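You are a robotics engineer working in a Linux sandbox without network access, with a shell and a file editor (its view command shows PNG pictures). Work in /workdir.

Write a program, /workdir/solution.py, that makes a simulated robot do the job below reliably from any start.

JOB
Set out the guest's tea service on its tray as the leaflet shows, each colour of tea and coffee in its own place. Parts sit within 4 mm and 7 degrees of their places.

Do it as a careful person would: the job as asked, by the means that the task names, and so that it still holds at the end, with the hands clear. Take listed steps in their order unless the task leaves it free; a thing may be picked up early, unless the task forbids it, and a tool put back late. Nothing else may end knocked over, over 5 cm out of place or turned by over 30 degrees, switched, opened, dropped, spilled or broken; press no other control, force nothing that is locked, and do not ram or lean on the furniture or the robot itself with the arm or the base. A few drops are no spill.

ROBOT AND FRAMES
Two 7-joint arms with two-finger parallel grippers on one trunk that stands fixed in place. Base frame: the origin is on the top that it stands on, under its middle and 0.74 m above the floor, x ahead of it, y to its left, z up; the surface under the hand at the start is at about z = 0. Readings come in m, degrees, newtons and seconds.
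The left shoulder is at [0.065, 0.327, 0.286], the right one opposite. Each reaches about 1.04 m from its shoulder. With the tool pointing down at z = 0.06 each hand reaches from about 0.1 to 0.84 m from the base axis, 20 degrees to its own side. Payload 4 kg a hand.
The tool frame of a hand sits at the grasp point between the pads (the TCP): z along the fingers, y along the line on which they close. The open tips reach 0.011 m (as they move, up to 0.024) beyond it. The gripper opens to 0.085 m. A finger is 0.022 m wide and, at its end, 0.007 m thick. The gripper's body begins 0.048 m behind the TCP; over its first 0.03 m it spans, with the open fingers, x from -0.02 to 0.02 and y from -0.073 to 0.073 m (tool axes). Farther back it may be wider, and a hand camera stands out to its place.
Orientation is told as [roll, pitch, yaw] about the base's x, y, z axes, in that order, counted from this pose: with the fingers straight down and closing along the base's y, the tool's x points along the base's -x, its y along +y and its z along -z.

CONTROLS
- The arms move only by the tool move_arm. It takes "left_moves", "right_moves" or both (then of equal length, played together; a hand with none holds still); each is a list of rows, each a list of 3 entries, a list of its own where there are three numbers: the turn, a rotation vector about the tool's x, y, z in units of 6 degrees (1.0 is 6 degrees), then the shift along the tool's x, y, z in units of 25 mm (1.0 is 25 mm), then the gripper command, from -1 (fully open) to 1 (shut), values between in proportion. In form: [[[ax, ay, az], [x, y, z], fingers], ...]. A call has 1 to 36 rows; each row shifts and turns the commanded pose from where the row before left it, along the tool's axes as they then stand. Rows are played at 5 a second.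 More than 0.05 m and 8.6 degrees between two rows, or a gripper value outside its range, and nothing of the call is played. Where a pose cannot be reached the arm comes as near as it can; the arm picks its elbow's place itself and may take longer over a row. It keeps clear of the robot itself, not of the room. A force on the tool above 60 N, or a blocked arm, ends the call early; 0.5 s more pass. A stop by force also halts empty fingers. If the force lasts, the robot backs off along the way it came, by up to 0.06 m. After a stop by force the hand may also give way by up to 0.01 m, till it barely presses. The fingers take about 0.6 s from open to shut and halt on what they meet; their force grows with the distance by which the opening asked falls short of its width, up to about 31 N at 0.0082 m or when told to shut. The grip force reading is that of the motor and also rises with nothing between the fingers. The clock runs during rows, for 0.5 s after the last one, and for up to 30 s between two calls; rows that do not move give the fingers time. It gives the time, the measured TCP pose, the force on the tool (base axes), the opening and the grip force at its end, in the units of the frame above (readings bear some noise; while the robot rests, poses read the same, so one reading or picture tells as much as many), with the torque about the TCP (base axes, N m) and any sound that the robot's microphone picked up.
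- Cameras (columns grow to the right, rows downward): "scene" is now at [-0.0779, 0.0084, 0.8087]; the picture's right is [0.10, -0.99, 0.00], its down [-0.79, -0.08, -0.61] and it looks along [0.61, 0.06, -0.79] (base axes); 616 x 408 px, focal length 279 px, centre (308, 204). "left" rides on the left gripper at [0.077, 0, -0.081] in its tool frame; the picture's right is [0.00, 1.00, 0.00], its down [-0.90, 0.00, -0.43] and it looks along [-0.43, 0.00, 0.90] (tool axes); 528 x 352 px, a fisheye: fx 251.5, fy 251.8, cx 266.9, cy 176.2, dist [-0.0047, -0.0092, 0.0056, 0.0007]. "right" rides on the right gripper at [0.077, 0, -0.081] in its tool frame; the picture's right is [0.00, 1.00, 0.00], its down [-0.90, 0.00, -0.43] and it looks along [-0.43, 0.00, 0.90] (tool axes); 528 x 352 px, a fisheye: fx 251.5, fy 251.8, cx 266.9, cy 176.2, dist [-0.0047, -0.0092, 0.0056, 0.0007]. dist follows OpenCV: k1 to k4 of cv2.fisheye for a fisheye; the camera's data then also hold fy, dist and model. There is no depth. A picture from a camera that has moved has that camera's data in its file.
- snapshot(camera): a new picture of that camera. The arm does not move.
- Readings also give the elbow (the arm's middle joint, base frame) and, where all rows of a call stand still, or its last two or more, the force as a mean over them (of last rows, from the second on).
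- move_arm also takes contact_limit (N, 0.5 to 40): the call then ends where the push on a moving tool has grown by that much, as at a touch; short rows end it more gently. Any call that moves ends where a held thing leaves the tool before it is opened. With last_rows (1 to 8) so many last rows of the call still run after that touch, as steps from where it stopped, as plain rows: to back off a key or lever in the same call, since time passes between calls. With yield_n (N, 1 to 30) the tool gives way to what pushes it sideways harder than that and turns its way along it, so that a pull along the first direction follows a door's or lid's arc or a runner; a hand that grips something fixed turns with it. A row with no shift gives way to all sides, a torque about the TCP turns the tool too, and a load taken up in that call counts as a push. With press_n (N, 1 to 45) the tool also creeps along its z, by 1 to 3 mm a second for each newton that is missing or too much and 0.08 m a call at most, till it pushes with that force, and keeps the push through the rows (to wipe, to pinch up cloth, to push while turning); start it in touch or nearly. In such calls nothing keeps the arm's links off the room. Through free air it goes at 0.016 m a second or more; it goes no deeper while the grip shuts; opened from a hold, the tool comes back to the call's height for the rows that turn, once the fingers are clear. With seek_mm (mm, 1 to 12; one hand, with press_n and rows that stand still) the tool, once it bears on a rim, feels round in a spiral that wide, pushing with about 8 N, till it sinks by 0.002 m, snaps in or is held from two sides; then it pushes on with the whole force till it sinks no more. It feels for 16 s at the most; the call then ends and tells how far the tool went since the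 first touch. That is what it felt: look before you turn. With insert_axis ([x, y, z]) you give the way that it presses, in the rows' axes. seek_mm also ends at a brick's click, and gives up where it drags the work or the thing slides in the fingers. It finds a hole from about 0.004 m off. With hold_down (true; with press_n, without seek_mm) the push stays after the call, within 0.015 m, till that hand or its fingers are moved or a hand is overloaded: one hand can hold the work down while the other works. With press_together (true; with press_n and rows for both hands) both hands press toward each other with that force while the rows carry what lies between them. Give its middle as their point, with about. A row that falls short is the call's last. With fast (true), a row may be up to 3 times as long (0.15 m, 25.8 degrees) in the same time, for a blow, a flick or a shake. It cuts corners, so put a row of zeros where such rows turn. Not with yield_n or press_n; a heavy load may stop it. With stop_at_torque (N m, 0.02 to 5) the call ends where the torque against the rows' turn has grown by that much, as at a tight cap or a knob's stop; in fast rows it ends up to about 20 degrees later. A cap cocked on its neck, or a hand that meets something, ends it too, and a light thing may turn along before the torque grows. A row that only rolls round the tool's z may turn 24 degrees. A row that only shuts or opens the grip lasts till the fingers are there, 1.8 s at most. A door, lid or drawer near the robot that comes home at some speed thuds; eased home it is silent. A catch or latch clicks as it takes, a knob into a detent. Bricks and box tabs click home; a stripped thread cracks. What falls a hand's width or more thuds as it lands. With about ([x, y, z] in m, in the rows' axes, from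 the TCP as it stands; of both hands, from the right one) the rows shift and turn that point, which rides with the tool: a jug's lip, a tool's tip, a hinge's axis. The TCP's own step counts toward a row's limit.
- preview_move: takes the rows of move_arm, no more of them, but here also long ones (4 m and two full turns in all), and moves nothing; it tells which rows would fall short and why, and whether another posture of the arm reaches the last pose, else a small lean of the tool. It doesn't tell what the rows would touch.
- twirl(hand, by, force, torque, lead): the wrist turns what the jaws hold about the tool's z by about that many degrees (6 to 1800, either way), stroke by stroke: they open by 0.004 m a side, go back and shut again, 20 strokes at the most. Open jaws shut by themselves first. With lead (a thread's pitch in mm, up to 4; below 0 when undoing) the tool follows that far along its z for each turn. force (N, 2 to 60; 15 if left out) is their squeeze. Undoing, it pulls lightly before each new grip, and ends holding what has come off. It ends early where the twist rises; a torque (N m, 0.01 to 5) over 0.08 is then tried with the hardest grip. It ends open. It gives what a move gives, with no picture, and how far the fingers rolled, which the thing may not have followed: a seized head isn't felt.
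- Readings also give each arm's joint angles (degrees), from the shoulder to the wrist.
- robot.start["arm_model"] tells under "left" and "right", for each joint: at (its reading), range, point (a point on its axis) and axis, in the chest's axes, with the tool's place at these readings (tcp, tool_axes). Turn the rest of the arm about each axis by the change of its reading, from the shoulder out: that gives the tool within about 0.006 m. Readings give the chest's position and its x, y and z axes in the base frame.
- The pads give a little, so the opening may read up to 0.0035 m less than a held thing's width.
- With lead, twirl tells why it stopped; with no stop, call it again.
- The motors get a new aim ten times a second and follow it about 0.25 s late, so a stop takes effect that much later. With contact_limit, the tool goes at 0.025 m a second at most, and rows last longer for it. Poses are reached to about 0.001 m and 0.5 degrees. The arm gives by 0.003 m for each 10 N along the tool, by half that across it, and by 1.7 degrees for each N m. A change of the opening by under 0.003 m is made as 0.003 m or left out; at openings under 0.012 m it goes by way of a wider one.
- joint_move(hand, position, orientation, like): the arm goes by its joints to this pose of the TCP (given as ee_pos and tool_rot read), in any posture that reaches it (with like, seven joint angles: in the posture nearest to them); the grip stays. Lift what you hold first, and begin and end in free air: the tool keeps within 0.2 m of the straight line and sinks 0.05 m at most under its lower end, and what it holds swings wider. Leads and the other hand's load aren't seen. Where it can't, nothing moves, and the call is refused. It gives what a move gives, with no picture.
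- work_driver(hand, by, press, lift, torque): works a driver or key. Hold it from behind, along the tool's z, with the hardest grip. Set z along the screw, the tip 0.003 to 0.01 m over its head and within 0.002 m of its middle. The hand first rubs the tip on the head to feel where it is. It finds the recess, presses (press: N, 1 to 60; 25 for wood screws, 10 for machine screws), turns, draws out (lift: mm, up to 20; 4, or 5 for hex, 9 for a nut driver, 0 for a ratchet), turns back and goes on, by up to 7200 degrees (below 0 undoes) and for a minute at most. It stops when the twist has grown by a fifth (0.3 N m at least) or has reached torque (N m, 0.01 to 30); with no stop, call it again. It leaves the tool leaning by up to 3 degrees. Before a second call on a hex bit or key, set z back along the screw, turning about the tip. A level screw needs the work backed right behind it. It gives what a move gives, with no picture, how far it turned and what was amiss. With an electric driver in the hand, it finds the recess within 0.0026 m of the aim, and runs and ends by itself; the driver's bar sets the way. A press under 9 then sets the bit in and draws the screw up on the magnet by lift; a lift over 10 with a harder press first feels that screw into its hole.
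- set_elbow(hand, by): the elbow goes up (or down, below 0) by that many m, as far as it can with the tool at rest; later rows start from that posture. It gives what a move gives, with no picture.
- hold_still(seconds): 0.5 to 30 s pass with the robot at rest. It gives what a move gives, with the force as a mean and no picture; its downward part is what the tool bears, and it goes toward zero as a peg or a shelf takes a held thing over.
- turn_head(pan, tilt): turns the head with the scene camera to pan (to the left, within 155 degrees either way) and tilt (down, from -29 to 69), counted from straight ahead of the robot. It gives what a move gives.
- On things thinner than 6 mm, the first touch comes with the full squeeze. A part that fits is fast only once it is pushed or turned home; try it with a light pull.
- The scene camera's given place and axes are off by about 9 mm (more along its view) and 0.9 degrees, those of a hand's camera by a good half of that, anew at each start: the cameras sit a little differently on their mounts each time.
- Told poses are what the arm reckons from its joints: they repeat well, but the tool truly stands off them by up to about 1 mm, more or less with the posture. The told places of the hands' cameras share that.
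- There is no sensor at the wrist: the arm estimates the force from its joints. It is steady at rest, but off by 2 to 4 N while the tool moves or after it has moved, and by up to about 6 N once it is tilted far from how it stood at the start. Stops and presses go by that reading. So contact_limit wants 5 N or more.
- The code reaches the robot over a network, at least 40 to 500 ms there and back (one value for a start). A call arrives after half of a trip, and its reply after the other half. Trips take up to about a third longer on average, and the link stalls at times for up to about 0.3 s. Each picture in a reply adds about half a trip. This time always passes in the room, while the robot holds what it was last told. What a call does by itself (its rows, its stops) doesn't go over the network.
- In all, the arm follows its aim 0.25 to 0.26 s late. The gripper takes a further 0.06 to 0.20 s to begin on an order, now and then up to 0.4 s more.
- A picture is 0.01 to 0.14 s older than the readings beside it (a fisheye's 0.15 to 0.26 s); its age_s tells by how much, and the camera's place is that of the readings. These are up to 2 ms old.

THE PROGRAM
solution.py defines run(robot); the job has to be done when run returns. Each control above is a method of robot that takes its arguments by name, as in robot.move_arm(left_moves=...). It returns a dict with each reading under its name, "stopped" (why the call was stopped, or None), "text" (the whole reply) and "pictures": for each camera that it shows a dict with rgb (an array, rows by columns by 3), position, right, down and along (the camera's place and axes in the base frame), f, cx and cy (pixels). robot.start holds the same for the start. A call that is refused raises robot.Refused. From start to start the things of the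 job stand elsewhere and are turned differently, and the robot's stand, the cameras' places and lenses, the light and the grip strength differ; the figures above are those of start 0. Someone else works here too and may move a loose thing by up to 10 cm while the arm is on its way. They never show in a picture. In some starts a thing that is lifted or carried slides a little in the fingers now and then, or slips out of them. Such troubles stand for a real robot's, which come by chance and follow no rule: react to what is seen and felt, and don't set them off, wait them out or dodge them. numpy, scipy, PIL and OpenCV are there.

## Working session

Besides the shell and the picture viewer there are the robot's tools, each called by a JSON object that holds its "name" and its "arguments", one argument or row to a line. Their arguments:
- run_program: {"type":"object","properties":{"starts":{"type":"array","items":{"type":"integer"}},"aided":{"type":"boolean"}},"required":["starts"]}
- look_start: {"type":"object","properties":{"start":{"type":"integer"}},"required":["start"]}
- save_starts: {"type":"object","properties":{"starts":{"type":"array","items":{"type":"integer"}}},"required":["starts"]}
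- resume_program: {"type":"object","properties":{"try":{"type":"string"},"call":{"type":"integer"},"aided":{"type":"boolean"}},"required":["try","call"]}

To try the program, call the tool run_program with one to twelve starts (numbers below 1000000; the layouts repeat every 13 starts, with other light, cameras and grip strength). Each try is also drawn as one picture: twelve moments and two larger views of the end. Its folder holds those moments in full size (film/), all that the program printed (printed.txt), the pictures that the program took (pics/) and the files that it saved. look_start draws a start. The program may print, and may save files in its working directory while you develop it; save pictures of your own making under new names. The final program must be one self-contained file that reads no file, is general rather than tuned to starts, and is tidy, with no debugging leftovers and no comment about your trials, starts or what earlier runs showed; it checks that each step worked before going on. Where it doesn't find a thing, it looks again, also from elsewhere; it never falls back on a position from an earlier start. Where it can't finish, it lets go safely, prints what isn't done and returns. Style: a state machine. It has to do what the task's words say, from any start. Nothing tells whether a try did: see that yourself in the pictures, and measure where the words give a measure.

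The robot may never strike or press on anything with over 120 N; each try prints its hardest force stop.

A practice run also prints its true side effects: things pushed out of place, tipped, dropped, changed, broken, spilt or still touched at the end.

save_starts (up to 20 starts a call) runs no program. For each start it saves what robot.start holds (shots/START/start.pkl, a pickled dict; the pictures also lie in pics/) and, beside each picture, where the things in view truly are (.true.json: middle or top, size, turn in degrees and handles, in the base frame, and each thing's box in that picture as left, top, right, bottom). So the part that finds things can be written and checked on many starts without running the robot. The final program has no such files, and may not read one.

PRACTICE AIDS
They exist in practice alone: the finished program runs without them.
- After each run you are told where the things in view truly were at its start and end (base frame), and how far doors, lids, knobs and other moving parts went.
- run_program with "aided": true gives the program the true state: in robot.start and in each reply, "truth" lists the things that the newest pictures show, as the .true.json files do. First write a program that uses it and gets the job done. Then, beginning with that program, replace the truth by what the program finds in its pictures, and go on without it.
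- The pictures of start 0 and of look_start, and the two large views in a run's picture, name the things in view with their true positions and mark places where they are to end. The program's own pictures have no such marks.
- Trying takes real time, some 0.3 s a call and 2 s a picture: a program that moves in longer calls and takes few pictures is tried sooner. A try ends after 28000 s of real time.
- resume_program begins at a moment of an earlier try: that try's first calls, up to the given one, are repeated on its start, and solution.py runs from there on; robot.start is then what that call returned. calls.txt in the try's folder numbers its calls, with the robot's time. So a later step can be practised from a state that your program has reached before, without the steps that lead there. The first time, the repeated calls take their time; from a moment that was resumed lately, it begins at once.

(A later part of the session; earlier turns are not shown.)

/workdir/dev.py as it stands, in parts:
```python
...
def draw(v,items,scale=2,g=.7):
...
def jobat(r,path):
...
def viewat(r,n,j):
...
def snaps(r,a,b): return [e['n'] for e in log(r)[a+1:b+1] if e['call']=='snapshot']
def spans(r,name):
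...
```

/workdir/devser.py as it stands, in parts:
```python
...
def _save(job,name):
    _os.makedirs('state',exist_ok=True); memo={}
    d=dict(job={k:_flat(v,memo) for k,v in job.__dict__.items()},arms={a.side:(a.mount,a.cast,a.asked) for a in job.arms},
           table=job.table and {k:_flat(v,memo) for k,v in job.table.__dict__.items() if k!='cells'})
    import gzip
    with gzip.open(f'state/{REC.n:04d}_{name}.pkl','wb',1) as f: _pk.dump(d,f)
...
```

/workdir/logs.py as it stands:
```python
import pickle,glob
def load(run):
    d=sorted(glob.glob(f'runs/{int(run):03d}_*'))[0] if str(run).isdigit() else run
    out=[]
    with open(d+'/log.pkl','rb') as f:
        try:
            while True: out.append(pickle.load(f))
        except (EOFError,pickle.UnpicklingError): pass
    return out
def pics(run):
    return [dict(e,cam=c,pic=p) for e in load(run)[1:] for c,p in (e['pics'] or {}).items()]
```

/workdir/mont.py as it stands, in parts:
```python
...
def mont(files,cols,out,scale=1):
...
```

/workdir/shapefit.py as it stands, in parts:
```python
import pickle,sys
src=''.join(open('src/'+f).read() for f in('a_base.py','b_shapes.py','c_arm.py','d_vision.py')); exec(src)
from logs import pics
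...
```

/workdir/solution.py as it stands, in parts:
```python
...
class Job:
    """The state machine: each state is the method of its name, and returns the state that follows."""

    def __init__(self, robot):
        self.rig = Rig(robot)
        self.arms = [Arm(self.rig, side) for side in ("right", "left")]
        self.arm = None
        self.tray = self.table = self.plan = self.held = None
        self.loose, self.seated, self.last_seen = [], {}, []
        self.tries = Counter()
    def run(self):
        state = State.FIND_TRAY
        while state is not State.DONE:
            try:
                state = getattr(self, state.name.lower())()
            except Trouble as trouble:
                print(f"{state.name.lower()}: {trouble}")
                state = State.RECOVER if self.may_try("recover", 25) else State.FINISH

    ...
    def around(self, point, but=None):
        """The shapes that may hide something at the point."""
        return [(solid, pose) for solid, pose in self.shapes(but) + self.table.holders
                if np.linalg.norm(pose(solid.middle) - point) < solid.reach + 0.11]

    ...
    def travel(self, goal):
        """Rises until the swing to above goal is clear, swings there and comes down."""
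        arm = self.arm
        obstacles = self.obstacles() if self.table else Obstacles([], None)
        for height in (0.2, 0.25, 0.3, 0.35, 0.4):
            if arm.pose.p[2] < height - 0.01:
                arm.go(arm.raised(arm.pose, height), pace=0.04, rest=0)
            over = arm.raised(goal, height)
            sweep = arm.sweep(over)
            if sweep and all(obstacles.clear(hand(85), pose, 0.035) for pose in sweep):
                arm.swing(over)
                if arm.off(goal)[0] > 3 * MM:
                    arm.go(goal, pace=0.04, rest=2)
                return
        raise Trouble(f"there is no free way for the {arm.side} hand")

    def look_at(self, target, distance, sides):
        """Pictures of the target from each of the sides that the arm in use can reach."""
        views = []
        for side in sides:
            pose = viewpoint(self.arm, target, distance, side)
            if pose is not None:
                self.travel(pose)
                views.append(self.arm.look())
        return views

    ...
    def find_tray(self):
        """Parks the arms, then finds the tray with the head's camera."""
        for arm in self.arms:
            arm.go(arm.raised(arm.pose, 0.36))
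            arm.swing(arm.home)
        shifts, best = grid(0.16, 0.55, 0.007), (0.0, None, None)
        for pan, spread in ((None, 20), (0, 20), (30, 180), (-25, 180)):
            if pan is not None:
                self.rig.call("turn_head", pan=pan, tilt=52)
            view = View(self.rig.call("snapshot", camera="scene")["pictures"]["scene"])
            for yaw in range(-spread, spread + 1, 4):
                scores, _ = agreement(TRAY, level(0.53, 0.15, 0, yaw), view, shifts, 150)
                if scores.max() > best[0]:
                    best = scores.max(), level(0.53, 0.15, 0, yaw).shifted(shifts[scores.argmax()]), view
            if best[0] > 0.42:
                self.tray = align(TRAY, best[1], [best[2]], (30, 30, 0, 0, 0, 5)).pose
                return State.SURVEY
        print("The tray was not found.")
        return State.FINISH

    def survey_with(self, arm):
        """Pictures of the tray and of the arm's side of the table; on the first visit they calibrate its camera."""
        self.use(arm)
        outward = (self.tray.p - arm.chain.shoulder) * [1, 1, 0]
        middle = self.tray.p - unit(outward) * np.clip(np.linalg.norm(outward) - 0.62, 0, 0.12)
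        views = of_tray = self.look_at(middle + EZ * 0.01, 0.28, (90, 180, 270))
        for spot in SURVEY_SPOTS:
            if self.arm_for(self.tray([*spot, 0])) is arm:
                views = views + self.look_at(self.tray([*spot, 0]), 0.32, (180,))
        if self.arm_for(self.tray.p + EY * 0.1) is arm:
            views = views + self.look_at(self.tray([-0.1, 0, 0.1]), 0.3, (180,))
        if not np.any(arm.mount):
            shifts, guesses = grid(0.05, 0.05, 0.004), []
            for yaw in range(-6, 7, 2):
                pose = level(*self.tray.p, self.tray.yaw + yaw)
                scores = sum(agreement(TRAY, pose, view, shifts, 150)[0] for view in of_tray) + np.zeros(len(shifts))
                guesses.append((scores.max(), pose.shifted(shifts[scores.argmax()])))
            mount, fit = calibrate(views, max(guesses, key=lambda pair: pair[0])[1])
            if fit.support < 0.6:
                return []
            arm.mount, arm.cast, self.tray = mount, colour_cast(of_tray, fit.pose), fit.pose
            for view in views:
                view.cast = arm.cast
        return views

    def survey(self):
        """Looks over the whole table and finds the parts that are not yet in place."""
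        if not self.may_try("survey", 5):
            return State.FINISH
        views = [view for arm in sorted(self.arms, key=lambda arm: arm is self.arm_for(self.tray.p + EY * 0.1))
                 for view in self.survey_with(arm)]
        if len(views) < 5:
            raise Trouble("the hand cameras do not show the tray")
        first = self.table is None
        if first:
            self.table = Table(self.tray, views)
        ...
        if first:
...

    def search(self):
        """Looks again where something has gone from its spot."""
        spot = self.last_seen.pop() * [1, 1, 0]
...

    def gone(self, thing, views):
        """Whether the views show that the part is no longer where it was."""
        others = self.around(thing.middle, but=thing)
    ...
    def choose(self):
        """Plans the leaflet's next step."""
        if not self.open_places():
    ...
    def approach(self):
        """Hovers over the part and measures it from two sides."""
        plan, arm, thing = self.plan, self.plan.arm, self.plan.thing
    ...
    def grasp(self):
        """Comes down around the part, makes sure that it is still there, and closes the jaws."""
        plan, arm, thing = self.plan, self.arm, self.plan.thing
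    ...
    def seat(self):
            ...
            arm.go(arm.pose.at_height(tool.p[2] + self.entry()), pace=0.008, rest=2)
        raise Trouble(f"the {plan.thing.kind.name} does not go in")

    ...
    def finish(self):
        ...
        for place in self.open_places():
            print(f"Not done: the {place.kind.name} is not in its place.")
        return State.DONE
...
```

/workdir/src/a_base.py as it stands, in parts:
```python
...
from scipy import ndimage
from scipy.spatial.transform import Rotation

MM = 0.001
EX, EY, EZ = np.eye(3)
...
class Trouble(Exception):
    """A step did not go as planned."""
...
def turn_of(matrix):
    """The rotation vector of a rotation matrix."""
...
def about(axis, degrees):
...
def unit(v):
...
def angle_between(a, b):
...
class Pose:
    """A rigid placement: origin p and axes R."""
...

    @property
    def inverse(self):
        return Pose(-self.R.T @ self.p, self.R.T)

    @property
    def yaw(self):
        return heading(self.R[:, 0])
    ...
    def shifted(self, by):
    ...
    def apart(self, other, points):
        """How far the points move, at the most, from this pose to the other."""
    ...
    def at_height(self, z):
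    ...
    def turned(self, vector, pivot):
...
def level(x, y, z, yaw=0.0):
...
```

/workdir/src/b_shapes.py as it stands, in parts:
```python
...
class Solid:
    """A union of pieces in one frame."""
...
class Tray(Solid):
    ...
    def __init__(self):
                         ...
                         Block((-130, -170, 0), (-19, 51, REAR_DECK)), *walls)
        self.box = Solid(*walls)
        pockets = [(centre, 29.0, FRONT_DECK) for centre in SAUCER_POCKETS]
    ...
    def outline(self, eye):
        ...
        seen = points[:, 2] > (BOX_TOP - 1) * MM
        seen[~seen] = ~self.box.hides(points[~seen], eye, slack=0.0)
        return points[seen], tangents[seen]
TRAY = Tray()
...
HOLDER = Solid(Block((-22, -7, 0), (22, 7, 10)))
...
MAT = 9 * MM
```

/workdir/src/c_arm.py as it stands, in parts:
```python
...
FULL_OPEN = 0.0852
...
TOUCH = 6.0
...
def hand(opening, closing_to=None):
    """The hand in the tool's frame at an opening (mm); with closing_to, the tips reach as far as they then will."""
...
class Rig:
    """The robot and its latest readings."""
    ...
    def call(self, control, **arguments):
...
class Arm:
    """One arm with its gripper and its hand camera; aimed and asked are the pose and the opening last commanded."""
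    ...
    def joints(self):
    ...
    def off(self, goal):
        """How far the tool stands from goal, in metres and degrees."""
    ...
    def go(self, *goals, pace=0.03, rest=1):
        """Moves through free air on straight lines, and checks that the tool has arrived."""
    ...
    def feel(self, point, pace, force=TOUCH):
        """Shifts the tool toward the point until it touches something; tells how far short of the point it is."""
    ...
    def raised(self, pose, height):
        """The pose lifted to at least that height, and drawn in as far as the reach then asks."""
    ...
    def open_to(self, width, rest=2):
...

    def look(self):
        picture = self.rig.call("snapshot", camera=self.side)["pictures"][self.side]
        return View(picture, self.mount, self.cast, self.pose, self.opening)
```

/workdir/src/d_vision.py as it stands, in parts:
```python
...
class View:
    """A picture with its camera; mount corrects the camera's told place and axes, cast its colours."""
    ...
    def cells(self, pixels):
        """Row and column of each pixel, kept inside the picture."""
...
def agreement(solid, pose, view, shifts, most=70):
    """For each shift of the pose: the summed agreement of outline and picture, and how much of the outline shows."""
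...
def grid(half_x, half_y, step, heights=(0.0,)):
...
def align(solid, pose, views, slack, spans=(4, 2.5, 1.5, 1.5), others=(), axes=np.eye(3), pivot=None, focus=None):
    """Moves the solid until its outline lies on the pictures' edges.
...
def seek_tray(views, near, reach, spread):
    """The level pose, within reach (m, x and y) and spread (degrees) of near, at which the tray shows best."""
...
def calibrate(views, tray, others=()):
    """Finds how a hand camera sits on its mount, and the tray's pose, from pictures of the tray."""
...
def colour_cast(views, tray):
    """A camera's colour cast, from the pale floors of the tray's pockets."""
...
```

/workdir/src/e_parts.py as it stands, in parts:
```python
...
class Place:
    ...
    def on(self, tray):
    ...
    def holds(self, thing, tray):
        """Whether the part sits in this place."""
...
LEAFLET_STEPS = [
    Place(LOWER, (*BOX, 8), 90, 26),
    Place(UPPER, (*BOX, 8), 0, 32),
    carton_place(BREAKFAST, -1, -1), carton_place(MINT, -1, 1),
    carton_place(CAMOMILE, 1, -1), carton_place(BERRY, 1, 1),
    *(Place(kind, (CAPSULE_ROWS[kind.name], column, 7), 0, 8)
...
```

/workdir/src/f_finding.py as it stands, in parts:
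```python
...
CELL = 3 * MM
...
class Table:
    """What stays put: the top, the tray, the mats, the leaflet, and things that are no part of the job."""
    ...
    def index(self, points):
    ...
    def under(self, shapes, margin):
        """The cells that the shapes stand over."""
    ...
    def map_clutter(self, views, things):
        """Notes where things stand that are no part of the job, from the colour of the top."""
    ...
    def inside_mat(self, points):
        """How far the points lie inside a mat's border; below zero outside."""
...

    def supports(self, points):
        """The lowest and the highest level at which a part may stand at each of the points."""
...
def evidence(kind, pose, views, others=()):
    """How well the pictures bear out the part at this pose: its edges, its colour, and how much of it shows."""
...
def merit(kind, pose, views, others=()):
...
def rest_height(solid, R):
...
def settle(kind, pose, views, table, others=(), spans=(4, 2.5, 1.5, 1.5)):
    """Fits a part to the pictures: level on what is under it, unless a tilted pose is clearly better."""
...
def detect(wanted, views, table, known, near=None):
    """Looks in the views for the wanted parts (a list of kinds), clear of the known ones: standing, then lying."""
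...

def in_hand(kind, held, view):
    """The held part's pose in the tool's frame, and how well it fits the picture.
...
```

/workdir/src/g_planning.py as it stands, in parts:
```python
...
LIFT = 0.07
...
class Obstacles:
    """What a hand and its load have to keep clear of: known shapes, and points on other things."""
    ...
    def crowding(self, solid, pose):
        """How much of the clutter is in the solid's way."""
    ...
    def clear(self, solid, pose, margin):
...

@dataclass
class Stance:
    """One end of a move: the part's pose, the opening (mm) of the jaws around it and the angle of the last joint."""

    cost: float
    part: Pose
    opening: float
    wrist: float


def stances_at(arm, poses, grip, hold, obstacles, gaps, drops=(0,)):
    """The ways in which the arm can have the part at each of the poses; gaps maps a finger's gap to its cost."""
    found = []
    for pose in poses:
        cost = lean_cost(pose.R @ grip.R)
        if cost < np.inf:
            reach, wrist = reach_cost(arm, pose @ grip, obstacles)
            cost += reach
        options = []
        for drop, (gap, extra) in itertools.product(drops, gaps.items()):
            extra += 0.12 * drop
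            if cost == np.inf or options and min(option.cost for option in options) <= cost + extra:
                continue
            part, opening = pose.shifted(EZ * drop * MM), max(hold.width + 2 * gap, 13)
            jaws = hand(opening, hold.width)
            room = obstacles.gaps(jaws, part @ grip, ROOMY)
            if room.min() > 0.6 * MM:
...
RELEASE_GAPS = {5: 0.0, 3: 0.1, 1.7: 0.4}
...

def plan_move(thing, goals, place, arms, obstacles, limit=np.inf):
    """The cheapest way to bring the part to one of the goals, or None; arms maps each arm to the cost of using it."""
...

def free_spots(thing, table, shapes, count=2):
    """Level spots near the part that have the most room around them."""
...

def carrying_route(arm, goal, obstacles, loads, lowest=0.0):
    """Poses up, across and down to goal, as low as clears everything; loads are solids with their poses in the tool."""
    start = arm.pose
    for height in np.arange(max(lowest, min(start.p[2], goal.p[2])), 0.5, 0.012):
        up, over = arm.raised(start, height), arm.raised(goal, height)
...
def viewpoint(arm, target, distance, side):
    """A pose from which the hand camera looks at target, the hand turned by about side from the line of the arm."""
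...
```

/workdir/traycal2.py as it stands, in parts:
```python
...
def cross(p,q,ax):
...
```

```bash
cd /workdir && python - <<'E'
def sub(f,a,b,n=1):
    s=open('src/'+f).read(); assert s.count(a)>=1,(f,a); open('src/'+f,'w').write(s.replace(a,b) if n==0 else s.replace(a,b,n))
s=open('src/f_finding.py').read()
s=s[:s.index('def in_hand')]+'''def in_hand(kind, held, view, keen):
    """The held part's pose in the tool's frame, from a picture.

    The part may have slid along the pads or swung about the line between them; keen takes any sign of that."""
    solid, pose, closing = kind.solid, view.tool @ held, view.tool.R[:, 1]
    axes, spin = np.c_[np.cross(closing, pose.R[:, 2]), closing, pose.R[:, 2]], 3 * (kind.fold == 1)

    def fitted(start, slack):
        fit = align(solid, start, [view], slack, (5, 3, 1.5, 1.5), axes=axes, pivot=start(solid.middle * EZ))
        return merit(kind, fit.pose, [view]), fit.pose

    steady = fitted(pose, (1.0 * (kind.fold != 2), 0.5 * (kind.fold != 2), 0, 0, 0, spin))
    shifts, guesses = grid(0.006, 0.012, 0.002)[:, [0, 2, 1]] @ axes.T, []
    for swing in range(-30, 31, 3):
        swung = pose.turned(closing * np.radians(swing), view.tool(EZ * 0.012))
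        fits, seen = agreement(solid, swung, view, shifts)
        score = fits / (seen + 0.1) - 0.003 * abs(swing) - 5 * np.linalg.norm(shifts, axis=1)
        guesses.append((score.max(), swung.shifted(shifts[score.argmax()])))
    choices = [(steady[0] + 0.06 * (not keen), steady[1])]
    for start in [pose] + [start for _, start in sorted(guesses, key=lambda pair: -pair[0])[:3]]:
        score, slid = fitted(start, (3, 0.4, 4, 0, 6, spin))
        choices.append((score - 6 * slid.apart(pose, solid.core), slid))
    return view.tool.inverse @ max(choices, key=lambda pair: pair[0])[1]
'''
open('src/f_finding.py','w').write(s)

s=open('src/g_planning.py').read()
a=s.index('@dataclass\nclass Plan'); b=s.index('def plan_move')
s=s[:a]+'''@dataclass
class Plan:
    """How an arm brings a part to a place, or to a free spot if place is None.

    grip is the tool's pose in the part's frame, goal the part's pose when it is let go; openings are in mm."""

    cost: float
    arm: Arm
    thing: Thing
    grip: Pose
    goal: Pose
    taking: float
    leaving: float
    place: Place = None

    @property
    def entry(self):
        """Over how long a way down the part is guided at its goal."""
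        return (self.place.entry if self.place else 12) * MM

    @property
    def drop(self):
        return self.goal.p[2] - self.place.at[2] * MM if self.place else 0.0


'''+s[b:]
a=s.index('def free_spots'); b=s.index('def carrying_route')
s=s[:a]+'''def plan_put(plan, held, goals, place, obstacles):
    """The plan changed to the cheapest of the goals for a part that is already in the hand, or None."""
    arm, drops = plan.arm, place.drops if place else (0,)
    puts = stances_at(arm, goals, held.inverse, plan.thing.kind.hold, obstacles, RELEASE_GAPS, drops)
    put = min(puts, key=lambda stance: stance.cost + abs(stance.wrist - arm.joints[6]) / 100, default=None)
    return put and replace(plan, goal=put.part, leaving=put.opening, place=place)


def free_spots(thing, table, shapes, count=3):
    """Level spots near the part that have the most room around them."""
    taken = table.under([(TRAY, table.tray), *table.holders, *shapes], 0) | table.behind_leaflet | ~table.top
    taken[table.index(table.clutter)] = True
    room = ndimage.distance_transform_edt(~taken).ravel() * CELL
    inside, size = table.inside_mat(table.cells), min(thing.kind.solid.reach, 0.05)
    score = np.minimum(room, 0.1) - 0.08 * np.linalg.norm(table.cells - thing.middle, axis=1)
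    score[(room < size + 0.012) | (np.abs(inside) < size)] = -np.inf
    spots = []
    while len(spots) < count and score.max() > -np.inf:
        best = score.argmax()
        spots.append(table.cells[best] + EZ * MAT * (inside[best] > 0))
        score[np.linalg.norm(table.cells - spots[-1], axis=1) < 0.06] = -np.inf
    return spots


def resting(kind, spots, turns):
    """The part's poses on each of the spots, turned to each of the given axes."""
    return [Pose(spot - R @ kind.solid.middle * [1, 1, 0] + EZ * rest_height(kind.body or kind.solid, R), R)
            for spot in spots for R in turns]


def standing_on(spots, kind):
    return resting(kind, spots, [about(EZ, yaw) for yaw in range(0, 360, 30)])


def lying_on(spots, kind):
    """Poses of the part on its side with its top toward the robot, from which it can be stood up."""
    return resting(kind, spots, [about(EZ, yaw) @ about(EY, kind.lying[0]) @ about(EZ, roll)
                                 for yaw in (150, 180, 210) for roll in kind.rolls])


'''+s[b:]
open('src/g_planning.py','w').write(s)
E
cat > src/h_job.py <<'E'


# --------------------------------------------------------------------------- the job

SURVEY_SPOTS = [(-0.03, 0.28), (0.11, 0.34), (0.12, 0.0), (0.11, -0.37), (0.0, -0.27), (-0.17, -0.35)]
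NUDGES = [(0, 0), (0, 0), (1, 0), (-1, 0), (0, 1), (0, -1), (2, 0), (-2, 0), (0, 2), (0, -2)]
HEADROOM = 10 * MM
EASY = 8.0


class State(Enum):
    FIND_TRAY = auto()
    SURVEY = auto()
    SEARCH = auto()
    STUDY = auto()
    CHOOSE = auto()
    DETOUR = auto()
    APPROACH = auto()
    GRASP = auto()
    CARRY = auto()
    AIM = auto()
    FOLLOW_TRAY = auto()
    SEAT = auto()
    RELEASE = auto()
    VERIFY = auto()
    RECOVER = auto()
    INSPECT = auto()
    FINISH = auto()
    DONE = auto()


class Job:
    """The state machine: each state is the method of its name, and returns the state that follows."""

    def __init__(self, robot):
        self.rig = Rig(robot)
        self.arms = [Arm(self.rig, side) for side in ("right", "left")]
        self.arm = None             # the arm in use; the other one is parked
        self.tray = self.table = None
        self.loose = []             # the parts that are not yet in place
        self.seated = {}            # the places that are filled, each with its part
        self.last_seen = []         # spots from which a part has gone
        self.subject = None         # the part that needs a closer look or a detour
        self.plan = None
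        self.held = None            # the pose of the held part in the tool's frame
        self.target = None          # the tool's pose that seats it
        self.misses = 0             # how often it has not gone in
        self.tries = Counter()

    def run(self):
        state = State.FIND_TRAY
        while state is not State.DONE:
            try:
                state = getattr(self, state.name.lower())()
            except Trouble as trouble:
                print(f"{state.name.lower()}: {trouble}")
                state = State.RECOVER if self.may_try("recover", 30) else State.FINISH

    # ---- what is known

    def may_try(self, what, most):
        self.tries[what] += 1
        return self.tries[what] <= most

    def shapes(self, but=None):
        return [thing.shape for thing in [*self.loose, *self.seated.values()] if thing is not but]

    def around(self, point, but=None):
        """The shapes that may hide something at the point."""
        return [(solid, pose) for solid, pose in self.shapes(but) + self.table.holders
                if np.linalg.norm(pose(solid.middle) - point) < solid.reach + 0.11]

    def covers(self, thing):
        """The shapes that may hide the part."""
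        return self.around(thing.middle, but=thing) + [(TRAY.walls, self.tray)] * self.table.on_tray(thing.middle)

    def obstacles(self, but=None):
        return Obstacles(self.table.shapes + self.shapes(but), self.table.clutter)

    def open_places(self):
        return [place for place in LEAFLET_STEPS if place not in self.seated]

    def goals(self, place):
        return [place.on(self.tray) @ turned for turned in place.kind.turns]

    def spots(self, thing):
        return free_spots(thing, self.table, self.shapes(but=thing))

    def missing(self):
        kinds = Counter(place.kind for place in self.open_places()) - Counter(thing.kind for thing in self.loose)
        return list(kinds.elements())

    def lose(self, thing, where=None):
        self.loose.remove(thing)
        self.last_seen.append(thing.middle if where is None else where)

    def gone(self, thing, views):
        """Whether the views show that the part is no longer where it was."""
        others = self.covers(thing)
        if evidence(thing.kind, thing.pose, views, others)[2] < 0.6:
            return False
        fit = align(thing.kind.solid, thing.pose, views, (3, 3, 3, 0, 0, 0), (6, 3, 1.5), others)
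        return merit(thing.kind, fit.pose, views, others) < 0.25

    def measure(self, thing, views):
        """The part as the views show it near where it was, or None."""
        seen = settle(thing.kind, thing.pose, views, self.table, self.covers(thing), (8, 4, 2.5, 1.5, 1.5))
        return seen if seen.merit > 0.3 else None

    def move_tray(self, pose):
        for thing in self.seated.values():
            thing.pose = pose @ self.tray.inverse @ thing.pose
        self.tray = pose
        if self.table:
            self.table.tray = pose

    # ---- moving the empty hand

    def use(self, arm):
        if self.arm not in (None, arm):
            self.travel(self.arm.home)
        self.arm = arm

    def travel(self, goal):
        """Rises until the swing to above goal is clear, swings there and comes down."""
        arm = self.arm
        obstacles = self.obstacles() if self.table else Obstacles([], None)
        for height in (0.2, 0.25, 0.3, 0.35, 0.4):
            if arm.pose.p[2] < height - 0.01:
                arm.go(arm.raised(arm.aimed, height), pace=0.04, rest=0)
            over = arm.raised(goal, height)
            sweep = arm.sweep(over)
            if sweep and all(obstacles.clear(hand(85), pose, 0.035) for pose in sweep):
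                arm.swing(over)
                if arm.off(goal)[0] > 3 * MM:
                    arm.go(goal, pace=0.04, rest=2)
                return
        raise Trouble(f"there is no free way for the {arm.side} hand")

    def look_at(self, target, distance, sides):
        """Pictures of the target from each of the sides that the arm in use can reach."""
        views = []
        for side in sides:
            pose = viewpoint(self.arm, target, distance, side)
            if pose is not None:
                self.travel(pose)
                views.append(self.arm.look())
        return views

    def arm_for(self, point):
        return self.arms[int(point[1] > -0.02)]

    # ---- states: looking

    def find_tray(self):
        """Parks the arms, then finds the tray with the head's camera."""
        for arm in self.arms:
            arm.go(arm.raised(arm.aimed, 0.36))
            arm.swing(arm.home)
        for pan, spread in ((None, 20), (0, 20), (30, 180), (-25, 180)):
            if pan is not None:
                self.rig.call("turn_head", pan=pan, tilt=52)
            view = View(self.rig.call("snapshot", camera="scene")["pictures"]["scene"])
            score, pose = seek_tray([view], level(0.53, 0.15, 0), (0.16, 0.55), spread)
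            if score > 0.42:
                self.tray = align(TRAY, pose, [view], (30, 30, 0, 0, 0, 5)).pose
                return State.SURVEY
        print("The tray was not found.")
        return State.FINISH

    def survey_with(self, arm):
        """Pictures of the tray and of the arm's side of the table; on the first visit they calibrate its camera."""
        self.use(arm)
        outward = (self.tray.p - arm.chain.shoulder) * [1, 1, 0]
        middle = self.tray.p - unit(outward) * np.clip(np.linalg.norm(outward) - 0.62, 0, 0.12)
        views = of_tray = self.look_at(middle + EZ * 0.01, 0.28, (90, 180, 270))
        for spot in SURVEY_SPOTS:
            if self.arm_for(self.tray([*spot, 0])) is arm:
                views = views + self.look_at(self.tray([*spot, 0]), 0.32, (180,))
        if self.arm_for(self.tray.p + EY * 0.1) is arm:
            views = views + self.look_at(self.tray([-0.1, 0, 0.1]), 0.3, (180,))
        if of_tray and not arm.calibrated:
            mount, fit = calibrate(views, seek_tray(of_tray, self.tray, (0.05, 0.05), 6)[1])
            if fit.support > 0.6:
                arm.mount, arm.cast = mount, colour_cast(of_tray, fit.pose)
                self.move_tray(fit.pose)
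            for view in views:
                view.cast = arm.cast
        return views if arm.calibrated else []

    def survey(self):
        """Looks over the whole table and finds the parts that are not yet in place."""
        if not self.may_try("survey", 5):
            return State.FINISH
        views = [view for arm in sorted(self.arms, key=lambda arm: arm is self.arm_for(self.tray.p + EY * 0.1))
                 for view in self.survey_with(arm)]
        if len(views) < 5:
            raise Trouble("the hand cameras do not show the tray")
        first = self.table is None
        if first:
            self.table = Table(self.tray, views)
        self.loose = detect([place.kind for place in self.open_places()], views, self.table, list(self.seated.values()))
        self.last_seen = []
        if first:
            self.table.holders = [(HOLDER, thing.pose) for thing in self.loose if thing.kind.fold == 2]
            self.table.map_clutter(views, self.loose)
        return State.CHOOSE

    def search(self):
        """Looks again where something has gone from its spot."""
        spot = self.last_seen.pop() * [1, 1, 0]
        self.use(self.arm_for(spot))
        views = self.look_at(spot, 0.28, (110, 250, 180))
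        for thing in list(self.loose):
            if np.linalg.norm((thing.middle - spot)[:2]) < 0.13 and self.gone(thing, views):
                self.loose.remove(thing)
        self.loose += detect(self.missing(), views, self.table, [*self.loose, *self.seated.values()], near=spot)
        return State.CHOOSE

    def study(self):
        """Measures an awkward part, and what stands around it, from all sides."""
        thing = self.subject
        self.use(self.arm_for(thing.middle))
        views = self.look_at(thing.middle, 0.22, (60, 120, 180, 240, 300))
        seen = self.measure(thing, views)
        if seen is None:
            self.lose(thing)
        else:
            thing.pose, thing.studied = seen.pose, True
        return State.CHOOSE

    def inspect(self):
        """Looks over the finished tray; what has left its place is sought and set in again."""
        self.use(self.arm_for(self.tray.p))
        views = self.look_at(self.tray.p, 0.28, (110, 250, 180))
        for place, thing in list(self.seated.items()):
            if self.gone(thing, views):
                del self.seated[place]
                self.last_seen.append(thing.middle)
        return State.CHOOSE if self.open_places() and self.may_try("inspect", 2) else State.FINISH

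    # ---- states: planning

    def cheapest(self, choices, limit=np.inf):
        """The best plan among the choices: each a part, its goals, their place and an extra cost."""
        best = None
        for thing, goals, place, extra in choices:
            arms = {arm: extra + 0.5 * (arm is not self.arm) for arm in self.arms if arm.calibrated}
            if goals:
                best = plan_move(thing, goals, place, arms, self.obstacles(but=thing), best.cost if best else limit) or best
        return best

    def choose(self):
        """Plans the leaflet's next step."""
        if not self.open_places():
            return State.INSPECT
        place = self.open_places()[0]
        for thing in self.loose:
            if place.holds(thing, self.tray):
                self.loose.remove(thing)
                self.seated[place] = thing
                return State.CHOOSE
        if self.last_seen:
            return State.SEARCH
        things = [thing for thing in self.loose if thing.kind is place.kind]
        if not things:
            return State.SURVEY
        if not self.may_try(place, 20):
            return State.FINISH
        things = [thing for thing in self.loose if self.table.on_tray(thing.middle) and (
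            thing.kind is place.kind or np.linalg.norm(thing.middle - place.on(self.tray).p) < 0.07)] or things
        self.plan = self.cheapest([(thing, self.goals(place), place, 0) for thing in things
                                   if thing.kind is place.kind and not thing.fallen], EASY)
        if self.plan:
            return State.APPROACH
        self.subject = min(things, key=lambda thing: (thing.kind is place.kind, self.tries[thing], thing.pose.tilt))
        return State.DETOUR if self.subject.studied else State.STUDY

    def detour(self):
        """Plans for an awkward part: a harder move to its place, standing it on a free spot, or laying it anew."""
        thing, place = self.subject, self.open_places()[0]
        spots, fresh = self.spots(thing), self.may_try(thing, 1)
        choices = [(thing, standing_on(spots, thing.kind), None, 3 if fresh or thing.fallen else 30)]
        if thing.fallen:
            choices.append((thing, lying_on(spots, thing.kind), None, 8 if fresh else 30))
        elif thing.kind is place.kind:
            choices.append((thing, self.goals(place), place, 0))
        self.plan = self.cheapest(choices)
        if self.plan is None:
            thing.studied = False
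            if self.may_try("no way", 4):
                return State.CHOOSE
            print(f"No way was found to move the {thing.kind.name}.")
            return State.FINISH
        return State.APPROACH

    # ---- states: moving one part

    def approach(self):
        """Hovers over the part and measures it from two sides."""
        plan, arm, thing = self.plan, self.plan.arm, self.plan.thing
        self.use(arm)
        if arm.asked < FULL_OPEN:
            arm.open_to(FULL_OPEN)
        tool, obstacles = thing.pose @ plan.grip, self.obstacles()
        behind = tool.shifted(-tool.R[:, 2] * 0.045)
        for height in np.arange(tool.p[2] + 0.045, 0.3, 0.01):
            hovers = [arm.raised(pose, height) for pose in
                      [behind.shifted(tool.R[:, 1] * [1, 1, 0] * side) for side in (-0.04, 0.04, 0)] + [way_out(tool, height)]]
            if all(obstacles.clear(hand(85), pose, 0.015) and not obstacles.crowding(hand(85), pose) for pose in hovers):
                break
        self.travel(hovers[0])
        views = [arm.look()]
        arm.go(hovers[1], rest=2)
        views.append(arm.look())
        for other in list(self.loose):
            if other is not thing and np.linalg.norm(other.middle - thing.middle) < 0.17 and self.gone(other, views):
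                self.lose(other)
        seen = self.measure(thing, views)
        if seen is None:
            self.lose(thing)
        if self.last_seen:
            return State.CHOOSE
        moved = np.linalg.norm(seen.middle - thing.middle) > 7 * MM or angle_between(seen.pose.R[:, 2], thing.pose.R[:, 2]) > 8
        thing.pose = seen.pose
        if moved:
            return State.CHOOSE
        tool, arm.asked = thing.pose @ plan.grip, plan.taking * MM
        arm.go(arm.raised(way_out(tool, height), height), rest=0)
        arm.go(way_out(tool, tool.p[2] + 0.04), pace=0.02)
        return State.GRASP

    def grasp(self):
        """Comes down around the part, makes sure that it is still there, and closes the jaws."""
        plan, arm, thing = self.plan, self.arm, self.plan.thing
        hold, tool = thing.kind.hold, thing.pose @ plan.grip
        if arm.feel(tool.p + EZ * 3 * MM * hold.feel, 4 * MM) < 2 * MM and not self.gone(thing, [arm.look()]):
            if hold.feel:
                thing.pose = thing.pose.shifted(EZ * (arm.feel(tool.p - EZ * 4 * MM, 0.8 * MM, TOUCH - 1) - 3 * MM))
                tool = thing.pose @ plan.grip
                arm.go(tool)
            if arm.close_on(hold.width * MM, hold.squeeze * MM):
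                self.held = tool.shifted(tool.R @ (tool.inverse(arm.pose.p) * [1, 0, 1])).inverse @ thing.pose
                self.misses = 0
                return State.CARRY
            arm.open_to(plan.taking * MM)
        arm.go(way_out(arm.aimed, tool.p[2] + LIFT))
        self.lose(thing)
        return State.CHOOSE

    def carry(self):
        """Lifts the part and brings it over its goal, higher than anything near the way."""
        plan, arm, thing = self.plan, self.arm, self.plan.thing
        over = plan.goal.shifted(EZ * (plan.entry + HEADROOM)) @ self.held.inverse
        loads = [(hand(round(arm.opening / MM)), Pose()), (thing.kind.solid, self.held)]
        load = (arm.pose @ self.held)(thing.kind.solid.skin)
        others = np.vstack([self.table.clutter + EZ * 0.04,
                            *(other.pose(other.kind.solid.skin) for other in self.loose if other is not thing)])
        near = cKDTree(np.linspace(load.mean(axis=0), plan.goal.p, 20)[:, :2]).query(others[:, :2])[0] < 0.11
        lowest = others[near, 2].max(initial=0) + 0.012 + arm.pose.p[2] - load[:, 2].min()
        route = carrying_route(arm, over, self.obstacles(but=thing), loads, lowest)
        arm.go(arm.aimed.shifted(EZ * 0.012), pace=0.006, rest=0)
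        arm.go(*route, pace=0.025, rest=2)
        return State.AIM

    def aim(self):
        """Finds the tool's pose that puts the held part at its goal, from a picture of both."""
        plan, arm, thing = self.plan, self.arm, self.plan.thing
        if not arm.holding:
            raise Trouble(f"the {thing.kind.name} has slipped out")
        view = arm.look()
        before, self.held = self.held, in_hand(thing.kind, self.held, view, keen=self.misses == 1)
        if self.held.apart(before, thing.kind.solid.skin) > 5 * MM and self.may_try((thing, "slid"), 5):
            return self.replan(plan.place)
        goal = plan.goal
        if plan.place:
            others = self.around(goal.p, but=thing) + [(thing.kind.solid, arm.pose @ self.held)]
            tray = align(TRAY, self.tray, [view], (3, 3, 0, 0, 0, 0.1), (5, 3, 1.5, 1.5), others, pivot=goal.p, focus=goal.p)
            if tray.support < 0.2 and self.may_try((plan.place, "tray"), 1):
                return State.FOLLOW_TRAY
            goal = tray.pose @ self.tray.inverse @ goal
        self.target = goal.shifted(self.tray.R @ [*NUDGES[self.misses], 0] * MM) @ self.held.inverse
        return State.SEAT

    def replan(self, place):
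        """Plans anew for the part in the hand: to its place if the grip still allows that, else to a free spot."""
        plan, thing = self.plan, self.plan.thing
        obstacles, spots = self.obstacles(but=thing), self.spots(thing)
        if place:
            choices = [(self.goals(place), place)]
        else:
            choices = [([plan.goal], None)]
        choices.append(([thing.pose] if thing.kind.fold == 2 else standing_on(spots, thing.kind), None))
        choices.append(([thing.pose] + (lying_on(spots, thing.kind) if thing.kind.lying else []), None))
        for goals, place in choices:
            changed = plan_put(plan, self.held, goals, place, obstacles)
            if changed:
                self.plan = changed
                return State.CARRY
        raise Trouble(f"there is nowhere to put the {thing.kind.name}")

    def follow_tray(self):
        """Looks for the tray from higher up, since it does not show where it stood."""
        arm, thing = self.arm, self.plan.thing
        arm.go(arm.raised(arm.aimed, arm.pose.p[2] + 0.12), rest=2)
        view = arm.look()
        fit = align(TRAY, seek_tray([view], self.tray, (0.11, 0.11), 30)[1], [view], (8, 8, 0, 0, 0, 3),
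                    others=[(thing.kind.solid, arm.pose @ self.held)])
        if fit.support > 0.35 and fit.pose.apart(self.tray, TRAY.skin) > 4 * MM:
            self.move_tray(fit.pose)
        return self.replan(self.plan.place)

    def seat(self):
        """Lowers the part until it touches, and checks by the height that it has gone in."""
        plan, arm, target = self.plan, self.arm, self.target
        over = target.shifted(EZ * (plan.entry + HEADROOM))
        beyond = 0 if plan.drop > MM else 4 * MM
        arm.go(over, pace=0.01)
        short = arm.feel(target.p - EZ * beyond, 1.2 * MM) - beyond
        if 2.5 * MM < short < plan.entry / 2:
            arm.feel(target.p - EZ * beyond, 1.2 * MM, 2 * TOUCH)
        if short < plan.entry / 2 or not arm.holding:
            return State.RELEASE
        arm.go(over, pace=0.008, rest=2)
        self.misses += 1
        if self.misses == len(NUDGES):
            raise Trouble(f"the {plan.thing.kind.name} does not go in")
        return State.AIM

    def release(self):
        """Lets go and backs off."""
        plan, arm = self.plan, self.arm
        arm.open_to(plan.leaving * MM, rest=3)
        self.held = None
        plan.thing.pose, plan.thing.studied = plan.goal.shifted(-EZ * plan.drop), False
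        tool = arm.aimed
        arm.go(way_out(tool, tool.p[2] + 0.02), pace=0.008, rest=0)
        arm.go(way_out(tool, tool.p[2] + 0.055), rest=0)
        arm.open_to(FULL_OPEN, rest=3)
        return State.VERIFY

    def verify(self):
        """Checks in a picture that the part has come to stand where it should."""
        plan, thing = self.plan, self.plan.thing
        seen = self.measure(thing, [self.arm.look()])
        if seen and (plan.place is None or plan.place.holds(seen, self.tray)):
            thing.pose = seen.pose
            return State.CHOOSE
        self.subject = thing
        return State.STUDY

    # ---- states: when something has gone wrong, and the end

    def let_go(self):
        """Sets down what the hand still holds right where it is, and backs off."""
        arm = self.arm
        while arm.holding and arm.pose.p[2] > 0 and arm.feel(arm.aimed.p - EZ * 0.05, 2 * MM) < 2 * MM:
            pass
        self.lose(self.plan.thing, (arm.pose @ self.held).p)
        self.held = None
        arm.open_to(self.plan.taking * MM, rest=3)
        arm.go(arm.raised(arm.aimed, arm.pose.p[2] + LIFT), pace=0.015)

    def recover(self):
        """Puts back what is still in the hand; what has slipped out is sought where the hand stood."""
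        if self.table is None:
            return State.FIND_TRAY if self.may_try("start", 3) else State.FINISH
        if self.held is None:
            return State.CHOOSE
        if self.arm.holding and self.may_try((self.plan.thing, "put back"), 2):
            self.plan, self.misses = replace(self.plan, goal=self.plan.thing.pose, place=None), 0
            return self.replan(None)
        self.let_go()
        return State.CHOOSE

    def finish(self):
        """Frees and parks the hands, and tells what is not done."""
        for place in self.open_places():
            print(f"Not done: the {place.kind.name} is not in its place.")
        try:
            if self.held is not None:
                self.let_go()
            if self.arm is not None:
                self.travel(self.arm.home)
        except Trouble as trouble:
            print(f"finish: {trouble}")
        return State.DONE


def run(robot):
    Job(robot).run()
E
python - <<'E'
def sub(f,a,b,n=1):
    s=open('/workdir/src/'+f).read(); assert s.count(a)>=1,(f,a); open('/workdir/src/'+f,'w').write(s.replace(a,b) if n==0 else s.replace(a,b,n))
sub('a_base.py','from scipy.spatial.transform','from scipy.spatial import cKDTree\nfrom scipy.spatial.transform')
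sub('b_shapes.py','self.box = Solid(*walls)','self.walls = Solid(*walls)')
sub('b_shapes.py','self.box.hides','self.walls.hides')
sub('c_arm.py','''    @property
    def holding(self):''','''    @property
    def calibrated(self):
        return bool(np.any(self.mount))

    @property
    def holding(self):''')
sub('c_arm.py','''    def look(self):''','''    def close_on(self, width, squeeze):
        """Closes the jaws by squeeze beyond the width that they meet; tells whether that is about the given one."""
        met = width
        for _ in range(3):
            self.open_to(met - squeeze, rest=3)
            if self.opening - self.asked > 0.6 * min(squeeze, 4 * MM):
                break
            met = self.opening - 1 * MM
        return self.holding and abs(self.opening - width) < 1.5 * MM + 0.15 * width

    def look(self):''')
sub('f_finding.py','''    def supports(self, points):''','''    def on_tray(self, point):
        return bool((np.abs(self.tray.inverse(point)) < TRAY.pieces[0].half)[:2].all())

    def supports(self, points):''')
sub('g_planning.py','''def carrying_route(arm, goal, obstacles, loads, lowest=0.0):
    """Poses up, across and down to goal, as low as clears everything; loads are solids with their poses in the tool."""
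    start = arm.pose
''','''def way_out(tool, height):
    """The tool's pose drawn up to a height, square to the line on which the jaws close."""
    up = EZ - tool.R[:, 1] * tool.R[2, 1]
    return tool.shifted(up * (height - tool.p[2]) / up[2])


def carrying_route(arm, goal, obstacles, loads, lowest):
    """Poses up, across and down to goal, as low as clears everything; loads are solids with their poses in the tool."""
    start = arm.aimed
''')
E
sed -i 's/(a.mount,a.cast,a.asked) for a/(a.mount,a.cast,a.asked,a.aimed.p,a.aimed.R) for a/; s/for s,v in d\[.arms.\].items(): arms\[s\].mount,arms\[s\].cast,arms\[s\].asked=v/for s,v in d["arms"].items():\n        arms[s].mount,arms[s].cast,arms[s].asked=v[:3]\n        if len(v)>3: arms[s].aimed=Pose(*v[3:])/' devser.py
cat > t7.py <<'E'
from dev import *
r=sys.argv[1]
for (a,b,f,l),(a2,b2,f2,l2) in zip(spans(r,'seat'),spans(r,'release')):
    j=jobat(r,f); v=viewat(r,snaps(r,a,b)[0],j); k=j.plan.thing.kind
    d=lambda A,B:np.r_[((A.p-B.p)/MM),np.degrees(turn_of(A.R@B.R.T))[1:]].round(1)
    h1=in_hand(k,j.held,v,False); o=f"{k.name[:7]:7} {d(h1,j.held)} keen {in_hand(k,j.held,v,True).apart(h1,k.solid.skin)/MM:.1f} |"
    for sl,sw in((2,0),(4,0),(10,0),(3,10),(6,-20)):
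        h=h1.shifted(-EZ*sl*MM).turned(EY*np.radians(sw),EZ*.012); h2=in_hand(k,h,v,False); o+=f" {h2.apart(h1,k.solid.skin)/MM:.1f}"
    j=jobat(r,f2); v=viewat(r,snaps(r,a2,b2)[0],j); pl=j.plan; th=pl.thing; th.pose=pl.goal.at_height(pl.place.at[2]*MM)
    s=j.measure(th,[v]); o+=f"  | verify {s and (pl.place.holds(s,j.tray),round(s.merit,2),d(s.pose,th.pose)[:3],round(s.pose.tilt))}"
    print(o)
E
python t7.py 16
```

```text
lower d [-0.6 -0.5 -0.1  0.5 -0. ] keen 0.0 | 2.0 4.0 10.0 12.2 16.5  | verify (True, np.float64(0.84), array([ 0.7,  1.2, -0.5]), 0)
upper d [-0. -0. -0.  0. -0.] keen 0.0 | 2.0 4.0 10.0 10.5 31.4  | verify (True, np.float64(0.45), array([-1.2,  0. , -0.5]), 0)
breakfa [-0.5 -0.3 -0.   0.  -0. ] keen 0.0 | 2.3 0.5 0.5 0.5 0.4  | verify (True, np.float64(0.86), array([ 0.3,  0.2, -0.5]), 0)
mint te [-1.1 -0.6 -0.   0.  -0. ] keen 0.0 | 0.7 0.7 0.7 0.7 0.7  | verify (np.False_, np.float64(0.79), array([ 0.4, 11.3,  5.8]), 20)
camomil [-0.1 -0.4 -0.  -0.  -0. ] keen 0.5 | 2.2 0.6 0.5 0.6 0.6  | verify (True, np.float64(0.88), array([ 1.1, -1. ,  1. ]), 0)
berry t [ 0.2 -0.4 -0.  -0.  -0. ] keen 0.0 | 1.2 1.1 1.2 1.2 1.2  | verify (True, np.float64(0.85), array([ 0.9, -0.3,  1. ]), 0)
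milk po [ 0.2 -0.3 -0.  -0.  -0. ] keen 1.1 | 2.5 1.2 1.2 1.2 1.2  | verify (True, np.float64(0.89), array([-0.4, -0.3,  0.5]), 0)
milk po [-0.4 -0.4 -0.  -0.   0. ] keen 0.0 | 2.6 0.5 0.5 0.6 0.5  | verify (True, np.float64(0.87), array([-0.4, -0.1,  0.5]), 0)
teal ca [-0.1 -0.4  0.  -0.   0. ] keen 0.2 | 2.2 0.4 0.5 1.2 0.7  | verify (True, np.float64(0.71), array([0.6, 0.3, 0.5]), 0)
teal ca [ 0.3 -0.4  0.  -0.  -0. ] keen 0.0 | 2.2 0.7 0.3 0.6 0.7  | verify (True, np.float64(0.7), array([ 0.6, -0.4,  0.5]), 0)
gold ca [ 0.4 -0.1 -0.  -0.  -0. ] keen 0.0 | 2.3 1.3 1.2 1.3 0.7  | verify (np.False_, np.float64(0.65), array([-4.1, -1.7, -0.6]), 11)
gold ca [-0.3 -0.2  0.  -0.   0. ] keen 0.7 | 0.7 0.7 0.9 0.8 0.7  | verify (True, np.float64(0.72), array([-0.4, -0.3,  0.5]), 0)
water b [ 0.2  0.  -0.   0.   0. ] keen 1.8 | 2.1 4.2 2.6 2.0 2.0  | verify (True, np.float64(0.8), array([1.4, 0.2, 0.5]), 0)
water b [ 0.3 -0.4 -0.   0.   0. ] keen 2.2 | 2.1 4.1 2.4 2.7 2.6  | verify (True, np.float64(0.79), array([ 0.2, -0.8,  0.5]), 0)
welcome [-3.4 -0.4 -2.8 -2.  -0. ] keen 0.0 | 2.0 4.0 10.0 16.6 15.2  | verify (True, np.float64(0.74), array([0.8, 0.9, 0. ]), 0)
saucer  [ 0.3 -0.6 -2.4 -0.2 -0. ] keen 0.0 | 0.8 0.9 0.9 0.9 0.9  | verify (True, np.float64(0.81), array([-0.4,  2.1,  0.5]), 0)
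saucer  [ 1.2 -0.2 -1.3 -1.2  0. ] keen 0.0 | 0.3 0.3 0.2 0.2 0.3  | verify (True, np.float64(0.8), array([0.2, 2.9, 0.5]), 0)
cup     [-0.  -1.4  0.  -0.  -0.8] keen 0.0 | 2.5 1.3 2.4 8.9 2.7  | verify (True, np.float64(0.68), array([ 2.9,  2.1, -1. ]), 0)
cup     [-0.9 -0.9 -0.  -0.   0.7] keen 0.0 | 2.6 0.7 1.0 1.7 1.5  | verify (True, np.float64(0.62), array([ 1.7,  2.3, -1. ]), 0)
```

```bash
cd /workdir && cat > t5.py <<'E'
from dev import *
r=sys.argv[1]; ims=[]; sel=[int(x) for x in sys.argv[2:]]
for i,(a,b,f,l) in enumerate(spans(r,'aim') or spans(r,'seat')):
    if sel and i not in sel: continue
    j=jobat(r,f); s=snaps(r,a,b)
    if not s: continue
    v=viewat(r,s[0],j); k=j.plan.thing.kind; P=v.tool@j.held
    ims+=[draw(v,[],3,.75)[250:1050,650:950],draw(v,[(k.solid,P)],3,.75)[250:1050,650:950]] if k.fold==2 else [draw(v,[(k.solid,P)],2,.75)[0:704,230:830]]
mont(ims,6 if k.fold==2 else 3,'v/a.png')
E
python - <<'E'
import sys; sys.argv=['',16]
from dev import *
ims=[]
S=spans(16,'seat')
for i in (0,1,14):
    a,b,f,l=S[i]; j=jobat(16,f); v=viewat(16,snaps(16,a,b)[0],j); k=j.plan.thing.kind; P=v.tool@j.held
    ims+=[draw(v,[],3,.75)[100:1050,690:910],draw(v,[(k.solid,P)],3,.75)[100:1050,690:910]]
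mont(ims,6,'v/a.png')
E
```

```text
(no output)
```

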